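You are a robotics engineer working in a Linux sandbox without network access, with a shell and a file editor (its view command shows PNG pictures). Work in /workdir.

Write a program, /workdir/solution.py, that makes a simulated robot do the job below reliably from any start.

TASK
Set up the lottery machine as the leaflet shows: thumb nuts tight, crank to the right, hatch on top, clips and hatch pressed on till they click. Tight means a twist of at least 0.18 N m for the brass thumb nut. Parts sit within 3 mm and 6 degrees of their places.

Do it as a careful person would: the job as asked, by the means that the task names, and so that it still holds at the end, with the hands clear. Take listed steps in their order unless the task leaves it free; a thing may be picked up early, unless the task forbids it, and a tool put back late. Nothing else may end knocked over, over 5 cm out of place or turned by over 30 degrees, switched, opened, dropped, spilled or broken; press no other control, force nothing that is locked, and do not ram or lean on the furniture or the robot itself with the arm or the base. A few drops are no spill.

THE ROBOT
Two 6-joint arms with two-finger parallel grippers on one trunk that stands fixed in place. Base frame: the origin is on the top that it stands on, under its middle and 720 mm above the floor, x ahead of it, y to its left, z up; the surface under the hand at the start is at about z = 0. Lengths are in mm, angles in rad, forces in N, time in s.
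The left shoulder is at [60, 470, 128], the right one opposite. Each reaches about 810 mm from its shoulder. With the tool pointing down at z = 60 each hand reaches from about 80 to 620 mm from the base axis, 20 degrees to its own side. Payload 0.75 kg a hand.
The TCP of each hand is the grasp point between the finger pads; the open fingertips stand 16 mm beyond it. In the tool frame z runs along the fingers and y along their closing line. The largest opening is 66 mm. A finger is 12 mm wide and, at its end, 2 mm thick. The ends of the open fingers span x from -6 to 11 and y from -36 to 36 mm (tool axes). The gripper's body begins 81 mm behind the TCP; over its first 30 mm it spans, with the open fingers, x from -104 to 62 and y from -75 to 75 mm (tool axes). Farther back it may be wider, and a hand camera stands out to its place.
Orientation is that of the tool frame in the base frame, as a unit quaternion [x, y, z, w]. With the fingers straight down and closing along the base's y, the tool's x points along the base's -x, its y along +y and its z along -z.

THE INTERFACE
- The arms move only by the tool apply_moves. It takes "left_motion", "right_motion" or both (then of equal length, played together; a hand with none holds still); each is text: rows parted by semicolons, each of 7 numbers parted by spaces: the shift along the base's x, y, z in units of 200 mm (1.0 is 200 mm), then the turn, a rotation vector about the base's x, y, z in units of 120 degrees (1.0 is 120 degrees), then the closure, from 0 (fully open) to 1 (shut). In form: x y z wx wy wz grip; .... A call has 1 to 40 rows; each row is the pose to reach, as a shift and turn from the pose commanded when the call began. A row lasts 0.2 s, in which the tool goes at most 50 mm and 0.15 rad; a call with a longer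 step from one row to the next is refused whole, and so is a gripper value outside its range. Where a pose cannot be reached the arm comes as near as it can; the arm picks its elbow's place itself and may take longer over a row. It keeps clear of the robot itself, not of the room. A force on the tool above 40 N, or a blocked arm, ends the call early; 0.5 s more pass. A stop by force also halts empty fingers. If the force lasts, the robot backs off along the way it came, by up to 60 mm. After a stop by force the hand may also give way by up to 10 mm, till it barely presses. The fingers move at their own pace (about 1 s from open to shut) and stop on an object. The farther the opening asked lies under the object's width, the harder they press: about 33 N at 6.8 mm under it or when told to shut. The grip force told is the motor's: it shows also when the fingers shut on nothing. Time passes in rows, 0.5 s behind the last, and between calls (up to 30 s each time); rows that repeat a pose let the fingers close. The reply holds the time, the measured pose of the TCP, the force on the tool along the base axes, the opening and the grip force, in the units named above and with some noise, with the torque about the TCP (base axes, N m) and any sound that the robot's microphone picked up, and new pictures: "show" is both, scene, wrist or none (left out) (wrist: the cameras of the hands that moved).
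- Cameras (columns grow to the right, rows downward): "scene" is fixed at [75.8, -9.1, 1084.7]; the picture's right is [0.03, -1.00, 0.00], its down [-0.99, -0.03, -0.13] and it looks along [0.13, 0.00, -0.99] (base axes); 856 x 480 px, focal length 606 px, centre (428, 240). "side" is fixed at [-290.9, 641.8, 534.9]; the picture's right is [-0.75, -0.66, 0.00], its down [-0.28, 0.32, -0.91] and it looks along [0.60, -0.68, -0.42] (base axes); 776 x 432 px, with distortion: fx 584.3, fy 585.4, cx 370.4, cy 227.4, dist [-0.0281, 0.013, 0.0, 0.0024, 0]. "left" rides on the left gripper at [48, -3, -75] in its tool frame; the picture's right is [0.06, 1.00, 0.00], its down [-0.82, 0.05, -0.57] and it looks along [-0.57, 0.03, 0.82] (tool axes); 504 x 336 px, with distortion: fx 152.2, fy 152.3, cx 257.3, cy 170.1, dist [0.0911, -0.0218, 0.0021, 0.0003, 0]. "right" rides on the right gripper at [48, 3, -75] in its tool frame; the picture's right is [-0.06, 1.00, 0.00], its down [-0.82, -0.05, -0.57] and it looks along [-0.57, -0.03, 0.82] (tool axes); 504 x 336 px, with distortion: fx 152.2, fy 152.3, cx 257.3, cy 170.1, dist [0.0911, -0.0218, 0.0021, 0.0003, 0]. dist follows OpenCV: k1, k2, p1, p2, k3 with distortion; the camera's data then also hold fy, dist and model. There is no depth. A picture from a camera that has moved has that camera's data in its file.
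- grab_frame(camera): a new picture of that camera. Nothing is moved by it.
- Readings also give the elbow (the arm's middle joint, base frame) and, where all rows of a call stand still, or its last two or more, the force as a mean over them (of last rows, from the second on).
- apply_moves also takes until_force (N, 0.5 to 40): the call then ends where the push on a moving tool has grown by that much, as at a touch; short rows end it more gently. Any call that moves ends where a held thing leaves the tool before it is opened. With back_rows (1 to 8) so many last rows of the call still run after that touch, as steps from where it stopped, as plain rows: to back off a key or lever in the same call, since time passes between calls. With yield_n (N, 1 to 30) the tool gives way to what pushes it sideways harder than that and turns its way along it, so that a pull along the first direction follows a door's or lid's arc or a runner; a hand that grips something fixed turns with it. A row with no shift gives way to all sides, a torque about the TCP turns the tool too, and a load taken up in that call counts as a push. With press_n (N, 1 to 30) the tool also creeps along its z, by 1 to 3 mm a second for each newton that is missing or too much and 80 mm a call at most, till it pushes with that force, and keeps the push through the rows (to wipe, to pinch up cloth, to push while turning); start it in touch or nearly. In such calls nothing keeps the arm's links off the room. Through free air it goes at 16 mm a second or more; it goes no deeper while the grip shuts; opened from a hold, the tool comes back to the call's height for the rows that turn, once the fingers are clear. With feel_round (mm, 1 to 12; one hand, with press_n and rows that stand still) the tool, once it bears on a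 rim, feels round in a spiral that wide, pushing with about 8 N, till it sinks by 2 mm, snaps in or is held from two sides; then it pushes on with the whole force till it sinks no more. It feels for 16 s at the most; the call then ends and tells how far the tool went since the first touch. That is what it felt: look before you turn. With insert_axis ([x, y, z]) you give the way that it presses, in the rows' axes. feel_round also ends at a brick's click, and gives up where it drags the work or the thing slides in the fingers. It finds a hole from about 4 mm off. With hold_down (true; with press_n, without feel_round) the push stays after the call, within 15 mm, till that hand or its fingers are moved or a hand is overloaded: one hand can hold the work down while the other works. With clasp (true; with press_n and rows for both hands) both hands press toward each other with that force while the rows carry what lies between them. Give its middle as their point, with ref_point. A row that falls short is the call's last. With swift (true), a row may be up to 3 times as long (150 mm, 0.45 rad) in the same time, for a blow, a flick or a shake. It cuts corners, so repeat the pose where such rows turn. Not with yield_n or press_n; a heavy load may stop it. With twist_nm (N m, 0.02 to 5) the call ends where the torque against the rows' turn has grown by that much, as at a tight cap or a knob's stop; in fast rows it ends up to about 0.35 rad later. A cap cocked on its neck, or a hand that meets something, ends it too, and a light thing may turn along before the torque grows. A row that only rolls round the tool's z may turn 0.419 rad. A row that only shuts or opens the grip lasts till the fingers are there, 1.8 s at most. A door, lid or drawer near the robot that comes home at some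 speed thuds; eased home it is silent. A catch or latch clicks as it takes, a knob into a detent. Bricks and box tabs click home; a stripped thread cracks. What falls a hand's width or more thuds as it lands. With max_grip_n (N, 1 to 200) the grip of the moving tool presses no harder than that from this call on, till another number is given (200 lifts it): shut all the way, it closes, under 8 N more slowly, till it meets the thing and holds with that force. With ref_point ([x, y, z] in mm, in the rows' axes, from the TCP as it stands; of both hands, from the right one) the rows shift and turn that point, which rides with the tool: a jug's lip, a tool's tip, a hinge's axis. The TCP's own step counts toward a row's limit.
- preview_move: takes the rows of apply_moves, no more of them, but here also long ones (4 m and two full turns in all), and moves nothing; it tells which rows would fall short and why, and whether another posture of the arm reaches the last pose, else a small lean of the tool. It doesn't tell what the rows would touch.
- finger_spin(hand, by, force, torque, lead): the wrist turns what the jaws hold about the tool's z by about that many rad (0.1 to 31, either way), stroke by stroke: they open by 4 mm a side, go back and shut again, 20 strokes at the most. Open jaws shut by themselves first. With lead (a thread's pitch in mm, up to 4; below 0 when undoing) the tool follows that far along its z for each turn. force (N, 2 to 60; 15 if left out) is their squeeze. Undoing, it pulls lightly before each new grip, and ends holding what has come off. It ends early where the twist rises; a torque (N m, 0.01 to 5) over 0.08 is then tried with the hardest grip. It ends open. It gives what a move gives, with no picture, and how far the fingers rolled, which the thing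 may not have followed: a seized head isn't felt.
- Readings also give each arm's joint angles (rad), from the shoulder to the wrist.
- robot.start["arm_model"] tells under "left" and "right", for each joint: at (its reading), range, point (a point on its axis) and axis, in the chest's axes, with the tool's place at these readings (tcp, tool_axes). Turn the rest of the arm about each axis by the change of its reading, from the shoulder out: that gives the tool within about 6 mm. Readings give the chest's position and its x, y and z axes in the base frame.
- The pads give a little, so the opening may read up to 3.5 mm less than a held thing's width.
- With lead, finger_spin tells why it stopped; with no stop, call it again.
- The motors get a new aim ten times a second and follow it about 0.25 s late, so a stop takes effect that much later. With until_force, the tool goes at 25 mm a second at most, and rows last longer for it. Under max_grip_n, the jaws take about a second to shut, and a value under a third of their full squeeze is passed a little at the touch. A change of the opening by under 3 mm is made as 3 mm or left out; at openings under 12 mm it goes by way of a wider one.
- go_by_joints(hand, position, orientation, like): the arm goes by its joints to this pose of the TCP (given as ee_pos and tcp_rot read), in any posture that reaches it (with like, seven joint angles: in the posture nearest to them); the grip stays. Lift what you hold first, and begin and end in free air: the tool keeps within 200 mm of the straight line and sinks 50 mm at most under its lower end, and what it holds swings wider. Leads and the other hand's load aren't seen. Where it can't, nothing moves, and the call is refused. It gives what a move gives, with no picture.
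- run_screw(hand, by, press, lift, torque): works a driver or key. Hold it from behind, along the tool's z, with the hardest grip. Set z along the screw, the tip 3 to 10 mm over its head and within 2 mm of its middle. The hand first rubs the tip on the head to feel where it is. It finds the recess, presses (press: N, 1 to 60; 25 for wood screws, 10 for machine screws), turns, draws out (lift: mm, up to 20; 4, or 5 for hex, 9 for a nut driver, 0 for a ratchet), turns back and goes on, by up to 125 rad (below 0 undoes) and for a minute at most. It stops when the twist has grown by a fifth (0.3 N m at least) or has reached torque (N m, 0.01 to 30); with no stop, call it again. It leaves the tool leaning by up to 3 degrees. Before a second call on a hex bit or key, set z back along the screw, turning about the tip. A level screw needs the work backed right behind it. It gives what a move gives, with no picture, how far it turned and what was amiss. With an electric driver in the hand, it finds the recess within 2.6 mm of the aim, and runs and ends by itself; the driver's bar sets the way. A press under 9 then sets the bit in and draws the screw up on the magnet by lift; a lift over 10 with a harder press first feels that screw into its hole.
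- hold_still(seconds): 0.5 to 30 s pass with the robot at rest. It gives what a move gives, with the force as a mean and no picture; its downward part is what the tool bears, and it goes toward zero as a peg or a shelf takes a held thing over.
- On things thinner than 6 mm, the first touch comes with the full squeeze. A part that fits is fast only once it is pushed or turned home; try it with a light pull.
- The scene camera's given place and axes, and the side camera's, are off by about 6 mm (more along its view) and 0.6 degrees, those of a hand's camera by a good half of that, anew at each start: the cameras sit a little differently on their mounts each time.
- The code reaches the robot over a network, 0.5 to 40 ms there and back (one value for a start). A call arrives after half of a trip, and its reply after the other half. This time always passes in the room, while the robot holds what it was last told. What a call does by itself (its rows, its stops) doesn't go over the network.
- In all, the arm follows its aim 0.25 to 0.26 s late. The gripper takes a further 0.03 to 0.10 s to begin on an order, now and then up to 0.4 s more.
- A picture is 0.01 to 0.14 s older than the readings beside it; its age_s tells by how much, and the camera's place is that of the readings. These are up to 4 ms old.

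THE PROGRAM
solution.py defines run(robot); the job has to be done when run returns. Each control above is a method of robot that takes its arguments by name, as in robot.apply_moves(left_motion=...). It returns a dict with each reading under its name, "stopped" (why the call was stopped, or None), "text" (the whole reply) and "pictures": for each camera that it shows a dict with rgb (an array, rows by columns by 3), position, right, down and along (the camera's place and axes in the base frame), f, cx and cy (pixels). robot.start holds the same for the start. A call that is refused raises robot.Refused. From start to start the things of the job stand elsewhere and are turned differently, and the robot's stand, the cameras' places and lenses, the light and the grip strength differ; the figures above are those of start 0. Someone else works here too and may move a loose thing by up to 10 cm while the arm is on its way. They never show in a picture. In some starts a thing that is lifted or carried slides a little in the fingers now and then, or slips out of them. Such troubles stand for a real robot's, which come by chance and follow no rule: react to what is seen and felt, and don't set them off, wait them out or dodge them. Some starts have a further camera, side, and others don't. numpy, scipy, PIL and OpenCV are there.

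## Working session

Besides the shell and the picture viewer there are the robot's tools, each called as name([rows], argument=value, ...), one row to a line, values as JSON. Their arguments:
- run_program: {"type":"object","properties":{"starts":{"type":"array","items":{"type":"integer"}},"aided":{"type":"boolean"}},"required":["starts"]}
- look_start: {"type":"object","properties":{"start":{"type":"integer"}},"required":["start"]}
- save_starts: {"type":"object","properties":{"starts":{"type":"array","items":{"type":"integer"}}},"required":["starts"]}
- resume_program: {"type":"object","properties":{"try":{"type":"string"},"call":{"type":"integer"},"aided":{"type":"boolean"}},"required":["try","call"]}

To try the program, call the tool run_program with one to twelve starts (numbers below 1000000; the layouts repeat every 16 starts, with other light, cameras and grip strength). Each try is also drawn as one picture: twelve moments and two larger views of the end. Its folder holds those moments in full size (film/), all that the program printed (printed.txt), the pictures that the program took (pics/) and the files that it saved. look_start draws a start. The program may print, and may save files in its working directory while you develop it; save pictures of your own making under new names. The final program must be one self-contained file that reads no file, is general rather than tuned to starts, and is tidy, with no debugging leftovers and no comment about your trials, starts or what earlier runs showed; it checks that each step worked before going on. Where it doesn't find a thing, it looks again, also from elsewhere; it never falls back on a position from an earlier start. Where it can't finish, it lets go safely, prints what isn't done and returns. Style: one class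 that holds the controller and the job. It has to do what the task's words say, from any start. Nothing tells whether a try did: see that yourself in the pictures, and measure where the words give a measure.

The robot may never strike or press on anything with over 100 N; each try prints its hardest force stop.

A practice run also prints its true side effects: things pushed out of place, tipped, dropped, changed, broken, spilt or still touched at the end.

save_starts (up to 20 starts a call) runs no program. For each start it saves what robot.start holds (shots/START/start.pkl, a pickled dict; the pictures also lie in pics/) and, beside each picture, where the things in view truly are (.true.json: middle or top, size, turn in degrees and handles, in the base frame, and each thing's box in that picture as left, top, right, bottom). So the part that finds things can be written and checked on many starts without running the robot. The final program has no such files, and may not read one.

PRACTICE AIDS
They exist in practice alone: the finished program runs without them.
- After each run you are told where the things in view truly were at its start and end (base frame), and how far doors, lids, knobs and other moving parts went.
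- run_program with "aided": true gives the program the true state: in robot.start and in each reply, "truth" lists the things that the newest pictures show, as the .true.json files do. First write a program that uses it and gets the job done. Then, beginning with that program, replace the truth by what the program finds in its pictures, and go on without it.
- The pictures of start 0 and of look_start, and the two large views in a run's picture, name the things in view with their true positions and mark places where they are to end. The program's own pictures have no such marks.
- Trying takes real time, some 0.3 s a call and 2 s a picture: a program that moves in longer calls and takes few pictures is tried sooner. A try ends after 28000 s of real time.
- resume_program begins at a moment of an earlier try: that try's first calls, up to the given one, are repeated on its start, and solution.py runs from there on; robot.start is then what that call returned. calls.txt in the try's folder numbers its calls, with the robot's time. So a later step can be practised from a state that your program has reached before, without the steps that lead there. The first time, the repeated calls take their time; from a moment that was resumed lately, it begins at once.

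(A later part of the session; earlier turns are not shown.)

```bash
cd /workdir; ls; ls src dev runs | head -120; cat mk; wc -l src/*
```

```text
dev
mk
pics
runs
shots
solution.py
src
start0
tmp
dev:
a_geo.py
bundle.py
c_vision.py
col1.py
col2.py
col3.py
col4.py
crop.py
d1.py
d2.py
d3.py
data.py
dump.py
e1.py
e2.py
e3.py
e4.py
e5.py
e6.py
f1.py
f2.py
f3.py
fake.py
k1.py
k2.py
k3.py
mont.py
old
p1.py
p2.py
p3.py
r.py
reg.py
shapes1.py
show.py
t3.py
t4.py
tools.py
x1.py
x2.py
x3.py
xlib.py

runs:
002_start7
003_start11
004_start7
005_start12
006_start0
007_start0
007_start1
008_start0
008_start1
008_start2
008_start3
008_start4
008_start5
009_start0
009_start6
010_start0
011_start0
011_start1
012_start0
012_start7
013_start0
014_start0
015_start0
016_start0
017_start0
018_start0
019_start0
020_start0
021_start0
022_start0
023_start0
024_start16
024_start17
024_start18
024_start19
024_start20
024_start21
024_start22
024_start23
024_start24
024_start25
024_start26
024_start27
025_start28
025_start29
025_start30
025_start31
026_start33
026_start35
026_start38
026_start39
026_start42
026_start46

src:
a_geo.py
b_shapes.py
c_vision.py
d_arm.py
e_kit.py
f_motion.py
g_sight.py
h_plan.py
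i_steps.py
z_dev.py
#!/bin/bash
# dev build: ./mk dev/x1.py
cd /workdir; cat src/[a-y]_*.py src/z_dev.py "$@" > solution.py; python3 -c "import solution" 
  239 src/a_geo.py
  163 src/b_shapes.py
  260 src/c_vision.py
   54 src/d_arm.py
   59 src/e_kit.py
  231 src/f_motion.py
  189 src/g_sight.py
  101 src/h_plan.py
  123 src/i_steps.py
   68 src/z_dev.py
 1487 total
```

```bash
cd /workdir; cat src/a_geo.py src/b_shapes.py
```

```text
from functools import lru_cache
from types import SimpleNamespace

import cv2
import numpy as np
from scipy.optimize import least_squares
from scipy.spatial import ConvexHull
from scipy.spatial.transform import Rotation


# ---------------------------------------------------------------- poses (4 x 4, mm, degrees)
def pose(p=(0, 0, 0), R=None):
    T = np.eye(4)
    T[:3, 3] = p
    if R is not None:
        T[:3, :3] = R
    return T


def shift(x=0., y=0., z=0.):
    return pose((x, y, z))


def turn(axis, degrees):
    c, s = np.cos(np.radians(degrees)), np.sin(np.radians(degrees))
    i, j = dict(x=(1, 2), y=(2, 0), z=(0, 1))[axis]
    T = np.eye(4)
    T[i, i], T[i, j], T[j, i], T[j, j] = c, -s, s, c
    return T


def flat(x, y, z, yaw):
    return shift(x, y, z) @ turn('z', yaw)


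def inv(T):
    return pose(-T[:3, :3].T @ T[:3, 3], T[:3, :3].T)


def put(T, P):
    return np.asarray(P) @ T[:3, :3].T + T[:3, 3]


def screw(v):
    """The pose for a shift and a rotation vector (rad)."""
    return pose(v[:3], cv2.Rodrigues(np.array(v[3:], float))[0])


def rotvec(T):
    return Rotation.from_matrix(T[:3, :3]).as_rotvec()


def rotation_onto(a, b):
    return Rotation.align_vectors(b, a)[0].as_rotvec()


def unscrew(T):
    return np.r_[T[:3, 3], rotvec(T)]


def yaw_of(T):
    return np.degrees(np.arctan2(T[1, 0] - T[0, 1], T[0, 0] + T[1, 1]))


def tilt_of(T):
    return np.degrees(np.arccos(np.clip(T[2, 2], -1, 1)))


def wrap(a, period=360.):
    return (a + period / 2) % period - period / 2


def norm(v):
    return np.linalg.norm(v, axis=-1)


def unit(v):
    return v / np.maximum(norm(v), 1e-9)[..., None]


def spread(*s):
    """Standard deviations of a pose, given in mm and degrees."""
    return np.r_[s[:3], np.radians(s[3:])]


# ---------------------------------------------------------------- shapes
# A shape is a set of convex solids, which hide and collide, and of edge samples to look for in pictures.
HERE = np.eye(4)
ON_EDGE = pose(R=[[0, 0, 1], [1, 0, 0], [0, 1, 0]])     # outlines in (y, z), depth along x


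def rect(x0, x1, y0, y1):
    return [(x0, y0), (x1, y0), (x1, y1), (x0, y1)]


def ngon(r, n, phase=0.):
    a = phase + np.arange(n) * 2 * np.pi / n
    return np.c_[r * np.cos(a), r * np.sin(a)]


def new_shape(step=3., colour=None, halo=-.35):
    """What is added has edge samples every step mm and this colour; solids hide what passes within halo mm."""
    return SimpleNamespace(step=step, colour=colour, halo=halo, edges=[], flanks=[], solids=[], colours=[])


def add_hull(s, points, T=HERE):
    s.solids.append(put(T, points))
    s.colours.append(s.colour)


def add_solid(s, outline, z0, z1, T=HERE):
    add_hull(s, [(*p, z) for p in outline for z in (z0, z1)], T)


def add_edge(s, a, b, n1, n2, r=0., T=HERE, count=None):
    """An edge between faces with the normals n1 and n2, rounded by r."""
    a, b = put(T, a), put(T, b)
    n1, n2 = (T[:3, :3] @ unit(np.asarray(n, float)) for n in (n1, n2))
    count = count or max(1, int(norm(b - a) / s.step + .513))
    for t in (np.arange(count) + .5) / count:
        s.edges.append([*(a + (b - a) * t), *unit(b - a), *n1, *n2, r])


def add_prism(s, outline, z0, z1, r=0., T=HERE, solid=True, ends=(1, 1)):
    """The outline runs anticlockwise round the matter."""
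    P = np.asarray(outline, float)
    Q = np.roll(P, -1, 0)
    N = unit(np.c_[Q[:, 1] - P[:, 1], P[:, 0] - Q[:, 0], np.zeros(len(P))])
    for i in range(len(P)):
        for z, up, wanted in ((z0, -1, ends[0]), (z1, 1, ends[1])):
            if wanted:
                add_edge(s, (*P[i], z), (*Q[i], z), N[i], (0, 0, up), r * (wanted == 1), T)
        if N[i] @ N[i - 1] < .9:
            add_edge(s, (*P[i], z0), (*P[i], z1), N[i], N[i - 1], r, T)
    if solid:
        add_solid(s, P, z0, z1, T)


def add_circle(s, radius, z, n1, n2, r=0., T=HERE):
    """n1 and n2 are the two faces' normals as (outward, upward)."""
    for c, d in ngon(1, max(10, int(2 * np.pi * radius / s.step + .5))):
        p, t = np.array([radius * c, radius * d, z]), np.array([-d, c, 0])
        add_edge(s, p - t, p + t, *[(n[0] * c, n[0] * d, n[1]) for n in (n1, n2)], r, T, 1)


def add_cone(s, r0, z0, r1, z1, r=0., T=HERE, ends=(1, 1)):
    for radius, z, up, wanted in ((r0, z0, -1, ends[0]), (r1, z1, 1, ends[1])):
        if wanted:
            add_circle(s, radius, z, (z1 - z0, r0 - r1), (0, up), r, T)
    s.flanks.append((r0, z0, r1, z1, T, max(1, int((z1 - z0) / s.step + .513))))
    add_hull(s, [(*p, z) for radius, z in ((r0, z0), (r1, z1)) for p in ngon(radius, 12)], T)


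def add_walls(s, w, d, t, z0, z1, r=0., T=HERE):
    """A rectangular fence, w and d its outer half sizes and t its thickness."""
    add_prism(s, rect(-w, w, -d, d), z0, z1, r, T, False, (2, 1))
    add_prism(s, rect(t - w, w - t, t - d, d - t)[::-1], z0, z1, 0, T, False)
    for wall in (rect(-w, w, -d, t - d), rect(-w, w, d - t, d), rect(-w, t - w, -d, d), rect(w - t, w, -d, d)):
        add_solid(s, wall, z0, z1, T)


def finish(s):
    hulls = [ConvexHull(points) for points in s.solids]
    planes = [h.equations[np.unique(h.equations.round(4), axis=0, return_index=True)[1]] for h in hulls]
    s.planes, s.starts = np.vstack(planes), np.cumsum([0] + [len(p) for p in planes[:-1]])
    s.edges, s.corners = np.array(s.edges), np.vstack(s.solids)
    s.low, s.high = s.corners.min(0), s.corners.max(0)
    s.middle, s.radius = (s.low + s.high) / 2, norm(s.high - s.low) / 2
    s.centroid = np.average([h.points.mean(0) for h in hulls], 0, [h.volume for h in hulls])
    skin = [s.corners]
    for h in hulls:
        for i, k in zip(*np.nonzero(np.einsum('ij,ikj->ik', h.equations[:, :3], h.equations[h.neighbors, :3]) < .8)):
            a, b = h.points[np.delete(h.simplices[i], k)]
            skin.append(np.linspace(a, b, int(norm(b - a) / 8) + 2))
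    skin = np.vstack(skin)
    s.skin = skin[np.unique((skin / 3).round(), axis=0, return_index=True)[1]]
    return s


def merge(pieces):
    """One shape from (shape, pose) pairs."""
    s = new_shape()
    for piece, T in pieces:
        e = piece.edges
        s.edges += list(np.c_[put(T, e[:, :3]), (e[:, 3:12].reshape(-1, 3) @ T[:3, :3].T).reshape(-1, 9), e[:, 12]])
        s.flanks += [(*flank[:4], T @ flank[4], flank[5]) for flank in piece.flanks]
        s.solids += [put(T, solid) for solid in piece.solids]
        s.colours += piece.colours
    return finish(s)


def hides(s, P, eye):
    """Which of the points lie behind the shape, as seen from the eye (all in the shape's frame)."""
    at_eye = s.planes[:, :3] @ eye + s.planes[:, 3] - s.halo
    rate = (P - eye) @ s.planes[:, :3].T
    t = -at_eye / np.where(np.abs(rate) < 1e-9, 1e-9, rate)
    enter = np.maximum.reduceat(np.where(rate <= -1e-9, t, 0), s.starts, 1)
    leave = np.minimum.reduceat(np.where(rate > -1e-9, t, 1), s.starts, 1)
    return (np.maximum(enter, 0) < np.minimum(leave, 1)).any(1)


def gap_to(s, P):
    """Distance of points (in the shape's frame) from the shape; a little short near its corners."""
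    return np.maximum.reduceat(P @ s.planes[:, :3].T + s.planes[:, 3], s.starts, 1).min(1)


def gap_between(a, A, b, B, limit):
    """The room between the shape a at the pose A and b at B, or the limit where that is less."""
    T = inv(B) @ A
    if norm(put(T, a.middle) - b.middle) < a.radius + b.radius + limit:
        for s, P in ((b, put(T, a.skin)), (a, put(inv(T), b.skin))):
            reach = max(limit, 0)
            P = P[((P > s.low - reach) & (P < s.high + reach)).all(1)]
            if len(P):
                limit = min(limit, gap_to(s, P).min())
    return limit


def edges_from(s, eye):
    """The shape's edge samples for this eye: place, direction, whether they face it, and place before rounding."""
    sharp, D, n1, n2, r = np.split(s.edges, [3, 6, 9, 12], 1)
    ray = unit(eye - sharp)
    f1, f2 = (n1 * ray).sum(1), (n2 * ray).sum(1)
    mid = unit(n1 + n2)
    out = unit(np.cross(D, ray))
    out *= np.sign((out * mid).sum(1, keepdims=True))
    outline = ((f1 > .03) != (f2 > .03))[:, None]
    P = sharp - r * mid / (mid * n1).sum(1, keepdims=True) + r * np.where(outline, out, mid)
    P, D, facing = [P], [D], [np.maximum(f1, f2) > .03]
    for r0, z0, r1, z1, T, count in s.flanks:
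        e = put(inv(T), eye)
        c = (r0 + (r1 - r0) * (e[2] - z0) / (z1 - z0)) / max(np.hypot(e[0], e[1]), 1e-6)
        t = ((np.arange(count) + .5) / count)[:, None]
        for a in np.arctan2(e[1], e[0]) + np.array([-1, 1]) * np.arccos(np.clip(c, -1, 1)):
            low, high = (put(T, (radius * np.cos(a), radius * np.sin(a), z)) for radius, z in ((r0, z0), (r1, z1)))
            P.append(low + (high - low) * t)
            D.append(np.tile(unit(high - low), (count, 1)))
            facing.append(np.full(count, abs(c) < .98))
    return np.vstack(P), np.vstack(D), np.concatenate(facing), np.vstack([sharp] + P[1:])


# ---------------------------------------------------------------- the kit's parts (z up from the foot, mm)
TOP = 22.                                                   # the plinth's upper face


def box_shape(w, d, h, r=0.):
    s = new_shape(8)
    add_prism(s, rect(-w, w, -d, d), 0, h, r)
    return finish(s)


def plinth_shape():
    s = new_shape(5, 'walnut')
    add_prism(s, rect(-120, 120, -95, 95), 1.4, TOP, 2)
    s.step, s.colour = 2.5, None
    for x in (-86, 86):
        add_cone(s, 2.6, TOP, 2.6, TOP + 20, T=shift(x, 40), ends=(0, 1))
        for y in (12, 68):
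            add_cone(s, 3.2, TOP, 1.9, TOP + 7, T=shift(x, y), ends=(0, 1))
    s.colour = 'brass'
    add_walls(s, 11.4, 8.4, 2.8, TOP, TOP + 24, T=shift(-90, -54))
    s.step = 4
    add_walls(s, 47.7, 30.8, 3.5, TOP, TOP + 6.7, T=shift(0, -58))
    for radius, out in ((24.7, -1), (28.1, 1)):
        add_circle(s, radius, TOP + 7, (out, 0), (0, 1), T=shift(86, -54))
    return finish(s)


def upright_shape():
    s = new_shape(3, 'beech')
    half = [(38, 0), (38, 7.8), (17.7, 100), (17.7, 125), (6.2, 125), (6.2, 107)]
    add_prism(s, half + [(-y, z) for y, z in half[::-1]], -35, -21.2, T=ON_EDGE, solid=False)
    s.edges = [e for e in s.edges if e[0] < -21.3 or e[2] > 7.8]
    for piece in (half[:3] + [(-y, z) for y, z in half[:3]], rect(-17.7, 17.7, 95, 107),
                  rect(6.2, 17.7, 100, 125), rect(-17.7, -6.2, 100, 125)):
        add_solid(s, piece, -35, -21.2, ON_EDGE)
    n = len(s.edges)
    add_prism(s, rect(-21.2, 35, -40, 40), 0, 7.8)
    s.edges[n:] = [e for e in s.edges[n:] if e[0] > -21.1]
    add_edge(s, (-21.2, -40, 7.8), (-21.2, 40, 7.8), (0, 0, 1), (1, 0, 0))
    for y in (-28, 0, 28):
        add_circle(s, 3.3, 7.8, (0, 1), (0, 1), T=shift(18, y))
    return finish(s)


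def drum_shape():
    s = new_shape(4, 'red')
    axis = shift(z=70) @ ON_EDGE
    add_prism(s, ngon(70 / np.cos(np.pi / 8), 8, np.pi / 8), -26, 26, .8, axis)
    s.step, s.colour = 2.5, None
    add_circle(s, 16, 140, (0, 1), (0, 1))
    add_cone(s, 4.9, -52, 4.9, 64, T=axis)
    add_cone(s, 11, -31, 11, 31, T=axis)
    add_prism(s, rect(-6, 6, -47.5, 6), 60.8, 64, T=axis)
    add_cone(s, 6.9, 64, 6.9, 93.5, 1, shift(z=-41.6) @ axis)
    return finish(s)


def dish_shape():
    s = new_shape(3, 'green')
    add_prism(s, rect(-43, 43, -26, 26), 0, 22, 3, solid=False)
    add_prism(s, rect(-39.4, 39.4, -22.4, 22.4)[::-1], 21.9, 22, solid=False, ends=(0, 1))
    add_solid(s, rect(-43, 43, -26, 26), 0, 4)
    for side in (-1, 1):
        add_solid(s, rect(-43, 43, side * 22.4, side * 26), 0, 22)
        add_solid(s, rect(side * 39.4, side * 43, -26, 26), 0, 22)
    return finish(s)


def sign_shape():
    s = new_shape(3, 'white')
    add_prism(s, rect(-30, 30, -4, 4), 100.3, 140, .4)
    s.colour = 'beech'
    add_prism(s, rect(-6.8, 6.8, -3.9, 3.9), 0, 100.3, ends=(1, 0))
    return finish(s)


def nut_shape():
    s = new_shape(2, 'brass')
    add_cone(s, 13.2, 6.2, 13.2, 17)
    add_cone(s, 7, 0, 7, 6.2, ends=(1, 0))
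    add_circle(s, 2.9, 17, (0, 1), (0, 1))
    return finish(s)


def clip_shape():
    s = new_shape(2, 'black')
    add_prism(s, rect(-9, 9, -22.5, 22.5), 6.3, 19.1, 2.3)
    for y in (-22.4, 18.8):
        add_prism(s, rect(-8.8, 8.8, y, y + 3.6), 0, 6.3, .3)
    add_prism(s, rect(-6.8, 6.8, -4.8, 4.8), .8, 6.3, ends=(1, 0))
    return finish(s)


def hatch_shape():
    s = new_shape(2.5, 'brass')
    add_cone(s, 14, 0, 14, 7.3, ends=(1, 0))
    add_cone(s, 21, 7.3, 21, 11.2, 1)
    add_cone(s, 6.8, 12, 6.8, 20.6, ends=(1, 0))
    add_cone(s, 8.8, 20.6, 8.8, 28, 2)
    return finish(s)


def bell_shape():
    s = new_shape(3)
    profile = [(24, 0), (24, 1.6), (17.3, 15), (12.6, 34), (6.9, 39.5), (7.15, 79), (8.8, 87.2), (5, 94)]
    for a, b in zip(profile, profile[1:]):
        s.colour = 'brass' if b[1] < 40 else 'black'
        add_cone(s, *a, *b, ends=(a[1] == 0, b[1] == 94))
    return finish(s)


def leaflet_shape():
    s = new_shape(10, 'white')
    add_prism(s, [(-96, 0), (96, 0), (0, 265)], -210, 210, T=ON_EDGE)
    return finish(s)


# ---------------------------------------------------------------- the robot's own shapes
OPEN = 66.                                                  # the widest opening
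PAD = np.array([3., 0., 10.])                               # where the fingers bear, in the tool's frame
DOWN = turn('y', 180)
FINGER_EDGES = (((-1.8, .2, 13.1), (-21.7, 5.7, -41)), ((9.1, 1.1, 15), (16.1, 18.2, -21.6)),
                ((1, .1, 15.5), (6.8, .3, 16.3)))


@lru_cache(None)
def hand_shape(width, with_camera=True):
    s = new_shape(4, halo=1.2)
    for side in (-1, 1):
        T = np.diag([1., side, 1, 1]) @ shift(y=width / 2)
        tip = [(-1.2, 0, 15.4), (-1.2, 1.5, 15.4), (8.8, 0, 16.6), (8.8, 1.5, 16.6)]
        add_hull(s, tip + [(-27, 7, -55), (-27, 26, -55), (19.5, 5, -39), (19.5, 26, -39)], T)
        add_solid(s, ngon(10.8, 8), 6.5, 26, T @ shift(16.5, 0, -50) @ turn('x', -90))
        add_solid(s, rect(-26, 22, 7, 26), -81, -52, T)
    add_solid(s, rect(-23, 23, -75, 75), -102, -81)
    if with_camera:
        add_solid(s, rect(42, 62, -14, 14), -95, -65)
        add_solid(s, rect(-104, -58, -26, 26), -152, -104)
        add_solid(s, rect(-60, 50, -32, 32), -150, -102)
        add_solid(s, rect(-30, 30, -32, 32), -225, -150)
    return finish(s)


@lru_cache(None)
def finger_outline(width):
    s = new_shape(4)
    for side in (-1, 1):
        for a, b in FINGER_EDGES:
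            add_edge(s, a, b, (1, 0, -1), (1, 0, -1.01), T=np.diag([1., side, 1, 1]) @ shift(y=width / 2))
    add_solid(s, rect(-23, 23, -75, 75), -102, -81)
    return finish(s)


def column_shape(*stages):
    s = new_shape()
    for radius, z0, z1 in stages:
        add_solid(s, ngon(radius, 8), z0, z1)
    return finish(s)


LIMB = column_shape((36, -10, 300))
```

```bash
cd /workdir; cat src/c_vision.py
```

```text
# ---------------------------------------------------------------- pictures
def new_view(picture):
    """One picture with its camera; T is the camera's pose."""
    U, _, V = np.linalg.svd(np.c_[picture['right'], picture['down'], picture['along']])
    rgb = np.ascontiguousarray(picture['rgb'])
    return SimpleNamespace(
        rgb=rgb, tone=cv2.GaussianBlur(rgb.astype(np.float32), (0, 0), .6), size=np.array(rgb.shape[1::-1]),
        f=np.array([picture['f'], picture.get('fy', picture['f'])]), c=np.array([picture['cx'], picture['cy']]) - .45,
        dist=np.asarray(picture.get('dist', np.zeros(5)), float), T=pose(picture['position'], U @ V),
        robot=[], load=[], distances=None, tints=None)


def project(v, P):
    """Pixels of points given in the camera's frame."""
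    q = P[..., :2] / np.maximum(P[..., 2:], 1e-3)
    x, y = q[..., 0], q[..., 1]
    k1, k2, p1, p2, k3 = v.dist
    r2 = np.minimum(x * x + y * y, 4.)
    k = 1 + r2 * (k1 + r2 * (k2 + r2 * k3))
    return np.stack([x * k + 2 * p1 * x * y + p2 * (r2 + 2 * x * x),
                     y * k + p1 * (r2 + 2 * y * y) + 2 * p2 * x * y], -1) * v.f + v.c


def in_sight(v, P, margin=3):
    uv = project(v, P)
    return (P[:, 2] > 5) & (uv > margin).all(1) & (uv < v.size - 1 - margin).all(1)


def sample(image, uv):
    flat_uv = uv.reshape(-1, 2).astype(np.float32)
    grid = np.vstack([flat_uv, np.zeros((-len(flat_uv) % 512 or 512, 2), np.float32)]).reshape(-1, 512, 2)
    got = cv2.remap(image, grid, None, cv2.INTER_LINEAR, borderMode=cv2.BORDER_REPLICATE)
    return got.reshape(grid.size // 2, -1)[:len(flat_uv)].reshape(*uv.shape[:-1], got.size * 2 // grid.size)


def visible_edges(v, shape, T, others):
    """The edge samples of a shape at T that this view shows past the others (shape, pose), and their lines."""
    C = inv(v.T) @ T
    P, D, keep, sharp = edges_from(shape, inv(C)[:3, 3])
    keep &= in_sight(v, put(C, P))
    for s, B in [(shape, T)] + others:
        if keep.any():
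            keep[keep] = ~hides(s, put(inv(B) @ T, sharp[keep]), put(inv(B), v.T[:3, 3]))
    seen = put(C, P[keep])
    uv = project(v, seen)
    J = np.stack([(project(v, seen + .01 * e) - uv) / .01 for e in np.eye(3)], -1)
    along = np.einsum('nij,nj->ni', J, D[keep] @ C[:3, :3].T)
    normal = unit(np.c_[-along[:, 1], along[:, 0]])
    return SimpleNamespace(seen=seen, uv=uv, normal=normal, slope=np.einsum('ni,nij->nj', normal, J),
                           weight=np.minimum(1, norm(along) * 1.2))


def seek(v, uv, normal, reach):
    """How far along each normal the nearest clear edge of the picture lies, and how clear it is."""
    steps = np.arange(-reach - 1.5, reach + 1.51, .5)
    line = uv[:, None] + steps[None, :, None] * normal[:, None]
    along = np.c_[normal[:, 1], -normal[:, 0]][:, None]
    profile = sum(sample(v.tone, line + k * along) for k in (-1, 0, 1)) / 3
    g = norm(profile[:, 2:] - profile[:, :-2])
    mid, steps = g[:, 1:-1], steps[2:-2]
    clear = mid ** 2 / (mid ** 2 + 12. ** 2) * ((mid >= g[:, :-2]) & (mid > g[:, 2:]))
    i, n = (clear * np.exp(-.5 * (steps / (reach * .6)) ** 2)).argmax(1), np.arange(len(uv))
    a, b, c = g[n, i], g[n, i + 1], g[n, i + 2]
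    return steps[i] + .5 * np.clip(.5 * (a - c) / np.minimum(a - 2 * b + c, -1e-6), -1, 1), clear[n, i]


def edge_distances(v):
    """For faint and for strong edges, and for eight directions: each pixel's distance from the nearest edge."""
    if v.distances is None:
        gx, gy = (cv2.Sobel(v.tone, cv2.CV_32F, *d, scale=1 / 8) for d in ((1, 0), (0, 1)))
        xx, yy, xy = (gx * gx).sum(2), (gy * gy).sum(2), (gx * gy).sum(2)
        angle = .5 * np.arctan2(2 * xy, xx - yy)
        size = np.sqrt(.5 * (xx + yy + np.hypot(xx - yy, 2 * xy)))
        grid = np.dstack(np.meshgrid(*[np.arange(n, dtype=np.float32) for n in v.size]))
        step = np.dstack([np.cos(angle), np.sin(angle)])
        crest = np.all([size >= cv2.remap(size, grid + k * step, None, cv2.INTER_LINEAR) for k in (-1, 1)], 0)
        v.distances = np.array([[cv2.distanceTransform(
            np.uint8(~(crest & (size > least) & (np.abs(wrap(angle - k * np.pi / 8, np.pi)) < .33))), cv2.DIST_L2, 3)
            for k in range(8)] for least in (7, 18)]).clip(0, 50)
    return v.distances


def search(v, lines, pivot, sigma, rng, count=1500, rounds=6):
    """Random search for the change about the pivot that lays the edge samples on the picture's edges."""
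    C = inv(v.T) @ pivot
    some = rng.permutation(len(lines.seen))[:200]
    P, normal, weight = put(inv(C), lines.seen[some]), lines.normal[some], lines.weight[some]
    bins = np.round(np.arctan2(normal[:, 1], normal[:, 0]) * 8 / np.pi).astype(int) % 8
    x = rng.normal(size=(count, 6))
    x[0] = 0
    for k in range(rounds):
        change = x * sigma
        moved = P @ Rotation.from_rotvec(change[:, 3:]).as_matrix().transpose(0, 2, 1) + change[:, None, :3]
        at = np.clip(project(v, put(C, moved)).round(), 0, v.size - 1).astype(int)
        width = 4 * .3 ** (k / (rounds - 1))
        near = (1 / (1 + (edge_distances(v)[:, bins, at[..., 1], at[..., 0]] / width) ** 2)).mean(0)
        best = x[np.argsort(.004 * (x ** 2).sum(1) - near @ weight / weight.sum())[:max(6, 40 >> k)]]
        x = best[rng.integers(len(best), size=count // 2)] + rng.normal(size=(count // 2, 6)) * .4 * .65 ** k
        x[:len(best)] = best
    return best[0] * sigma


def slopes(v, lines, pivot):
    """How each edge sample moves across its line as the body shifts along and turns about the pivot's axes."""
    C = inv(v.T) @ pivot
    g = lines.slope @ C[:3, :3]
    return np.c_[g, np.cross(put(inv(C), lines.seen), g)]


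def fit(v, shape, T, others, pivot, sigma, rng=None, reaches=(3, 2, 1.5, 1.5)):
    """Fits a shape, expected at T give or take sigma about the pivot, to the picture's edges.

    With rng, a coarse search goes first. The score is the share of the edges that were met."""
    x, relative = np.zeros(6), inv(pivot) @ T
    if rng is not None:
        lines = visible_edges(v, shape, T, others)
        if len(lines.seen) > 8:
            x = search(v, lines, pivot, sigma, rng)
    for reach in reaches:
        lines = visible_edges(v, shape, pivot @ screw(x) @ relative, others)
        J, (r, clear) = slopes(v, lines, pivot @ pose(x[:3])), seek(v, lines.uv, lines.normal, reach)
        step = np.zeros(6)
        for scale in np.array([.9, .6, .45, .4, .4]) * reach:
            W = clear * lines.weight / (1 + ((r - J @ step) / scale) ** 2) ** 2 / max(1, reach / 2) ** 2
            H = J.T @ (J * W[:, None])
            step = np.linalg.solve(H + np.diag(sigma ** -2.), J.T @ (W * r) - x / sigma ** 2)
        x = x + step
    met = (clear * lines.weight * np.exp(-.5 * ((r - J @ step) / .6) ** 2)).sum()
    count = lines.weight.sum()
    return SimpleNamespace(T=pivot @ screw(x) @ relative, change=x, H=H, count=count, score=met / (count + 5))


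# ---------------------------------------------------------------- finding things by colour and outline
# Middle and spread of each colour against the table's: redder, yellower and brighter (logarithms).
COLOURS = dict(table=((0, 0, -.03), (.025, .07, .14)), white=((0, -.2, -.02), (.04, .06, .14)),
               beech=((.06, .22, -.14), (.035, .1, .2)), walnut=((.15, -.05, -.54), (.04, .09, .16)),
               red=((.85, .08, -.28), (.3, .16, .2)), green=((-.85, .13, -.8), (.25, .1, .25)),
               brass=((-.16, .8, -.35), (.08, .24, .28)), black=((.02, -.15, -1.15), (.06, .17, .28)))
FOUND = .3                                                  # edge score times colour match of a thing that is there


def on_level(v, uv, z):
    """Where the rays through these pixels come down to a height."""
    lens = np.array([[v.f[0], 0, v.c[0]], [0, v.f[1], v.c[1]], [0, 0, 1]])
    q = cv2.undistortPoints(np.array(uv, float).reshape(-1, 1, 2), lens, v.dist).reshape(-1, 2)
    rays = np.c_[q, np.ones(len(q))] @ v.T[:3, :3].T
    return v.T[:3, 3] + rays * max(v.T[2, 3] - z, 1) / np.maximum(-rays[:, 2:], .05)


def tints(v):
    """How likely each pixel shows each colour, and under 'open' whether it looks past the robot."""
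    if v.tints is None:
        u, w = np.meshgrid(*[np.arange(2, n, 4) for n in v.size])
        P = on_level(v, np.dstack([u, w]), 0)
        blocked = np.zeros(len(P), bool)
        for shape, T in v.robot + v.load:
            blocked |= hides(shape, put(inv(T), P), put(inv(T), v.T[:3, 3]))
        table = v.tone[w, u].reshape(-1, 3)[~blocked & (np.abs(P[:, :2] - (250, 0)) < (230, 560)).all(1)]
        table = table if len(table) > 50 else v.tone.reshape(-1, 3)
        table = table[np.argsort(table.sum(1))][int(.55 * len(table)):int(.85 * len(table))].mean(0) + 10
        r, g, b = np.log((v.tone + 10) / table).transpose(2, 0, 1)
        x = np.dstack([r - g - .4 * (g - b), g - b, np.log((v.tone.max(2) + 10) / table.max())])
        odds = {name: (1 + (((x - middle) / sigma) ** 2).sum(2) / 8) ** -5.5 / np.prod(sigma)
                for name, (middle, sigma) in COLOURS.items()}
        total = sum(odds.values()) + odds['table'] + 1e-4
        free = 1 - cv2.resize(np.uint8(blocked.reshape(u.shape)), v.size, interpolation=cv2.INTER_NEAREST)
        v.tints = dict({name: np.float32(odds[name] / total * free) for name in odds}, open=np.float32(free))
    return v.tints


def paint(v, shape, T):
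    """The shape as the view would show it: the corner of a window in the picture, and the solid seen at each pixel."""
    C = inv(v.T) @ T
    outlines = [project(v, put(C, solid)).clip(-150, v.size + 150) for solid in shape.solids]
    corner = np.vstack(outlines).min(0).astype(int) - 8
    image = np.full((np.vstack(outlines).max(0).astype(int) + 9 - corner)[::-1], -1, np.int16)
    for k in np.argsort([-norm(put(C, solid.mean(0))) - 1e3 * (colour == 'walnut')
                         for solid, colour in zip(shape.solids, shape.colours)]):
        cv2.fillConvexPoly(image, cv2.convexHull(np.int32((outlines[k] - corner) * 16)), int(k), shift=4)
    return corner, image


def window(image, corner, size):
    """A cut from the image, with zeros beyond its borders."""
    return cv2.warpAffine(image, np.c_[np.eye(2), -np.asarray(corner)], [int(n) for n in size], flags=cv2.INTER_NEAREST)


def unexplained(v, known):
    """The tints without what the known (shape, pose) pairs cover; things may lie on the plinth's slab."""
    free = np.ones(v.size[::-1], np.float32)
    for shape, T in known:
        if in_sight(v, put(inv(v.T) @ T, shape.skin)).any():
            corner, image = paint(v, shape, T)
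            free *= 1 - window(np.float32(image >= (shape.colours[0] == 'walnut')), -corner, v.size)
    free = cv2.erode(free, np.ones((3, 3)))
    return {name: tint * free for name, tint in tints(v).items()}


def match(v, maps, shape, T, reach=0):
    """How well the shape's colours fill its outline and end there, at the best shift within reach; and that shift."""
    corner, image = paint(v, shape, T)
    colours, body = np.array(shape.colours + [None])[image], np.uint8(image >= 0)
    rim = cv2.dilate(body, np.ones((11, 11))) > cv2.dilate(body, np.ones((3, 3)))
    parts = {name: colours == name for name in set(shape.colours) - {None}}

    def total(name, mask):
        cut = window(maps[name], corner - reach, np.array(mask.shape[::-1]) + 2 * reach)
        return cv2.matchTemplate(cut, np.float32(mask), cv2.TM_CCORR)

    def share(hits, mask):
        return hits / np.maximum(total('open', mask), .35 * mask.sum() + 1)

    score = share(sum(total(*part) for part in parts.items()), sum(parts.values()))
    score -= share(total(shape.colours[0], rim), rim)
    return score.max(), np.array(np.unravel_index(score.argmax(), score.shape)[::-1]) - reach


def blobs(v, maps, shape, near, within, count):
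    """The pixels at which patches of the shape's main colour and size show."""
    main = shape.solids[0] if shape.colours[0] in ('white', 'walnut') else shape.corners
    size = np.sort(np.ptp(main, axis=0))[1:].mean() / 2
    x, y = np.meshgrid(np.arange(-80, 660, size / 5), np.arange(-660, 660, size / 5))
    P = put(inv(v.T), np.dstack([x, y, np.full(x.shape, min(size, 60))]).reshape(-1, 3))
    uv = project(v, P).clip(-9, 9999)
    tint = (sample(cv2.blur(maps[shape.colours[0]], (3, 3)), uv)[:, 0] * in_sight(v, P)).reshape(x.shape)
    blob = cv2.GaussianBlur(tint, (0, 0), 2.5) - .7 * cv2.GaussianBlur(tint, (0, 0), 7)
    peak = (blob == cv2.dilate(blob, np.ones((7, 7)))) & (blob > .07) & (np.hypot(x - near[0], y - near[1]) < within)
    return uv[peak.ravel()][np.argsort(-blob[peak])[:count]]


def lowest(shape, T):
    return (shape.corners @ T[2, :3]).min() + T[2, 3]


def guesses(v, maps, kind, rests, pixels):
    """Poses of a part that rests so at one of these pixels, with how well their colours match; the best first."""
    shape, found = kind.shape, []
    for rest in rests:
        middle = put(rest, shape.centroid)
        for uv in pixels:
            at = on_level(v, uv, middle[2] + 6)[0]
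            reach = int(min(60, .5 * shape.radius * v.f[0] / norm(at - v.T[:3, 3]))) + 2
            for yaw in range(0, 360 // len(kind.alike) if tilt_of(rest) < 1 else 360, 15):
                T = turn('z', yaw) @ pose(-middle) @ rest
                score, slip = match(v, maps, shape, pose(at) @ T, reach)
                found.append((score, pose(on_level(v, uv + slip, at[2])[0]) @ T))
    return sorted(found, key=lambda guess: -guess[0])


def resting_poses(shape, alike):
    """The ways in which a shape can lie on a level top, the upright one first."""
    planes, ups = ConvexHull(shape.corners).equations, [np.array([0, 0, 1.])]
    for plane in planes:
        foot = shape.centroid - (plane[:3] @ shape.centroid + plane[3]) * plane[:3]
        if (planes[:, :3] @ foot + planes[:, 3]).max() < 1e-3 and all(-plane[:3] @ put(A, up) < .97 for A in alike for up in ups):
            ups.append(-plane[:3])
    turns = [screw(np.r_[0, 0, 0, rotation_onto(up, (0, 0, 1))]) for up in ups]
    return [shift(z=-lowest(shape, T)) @ T for T in turns]
```

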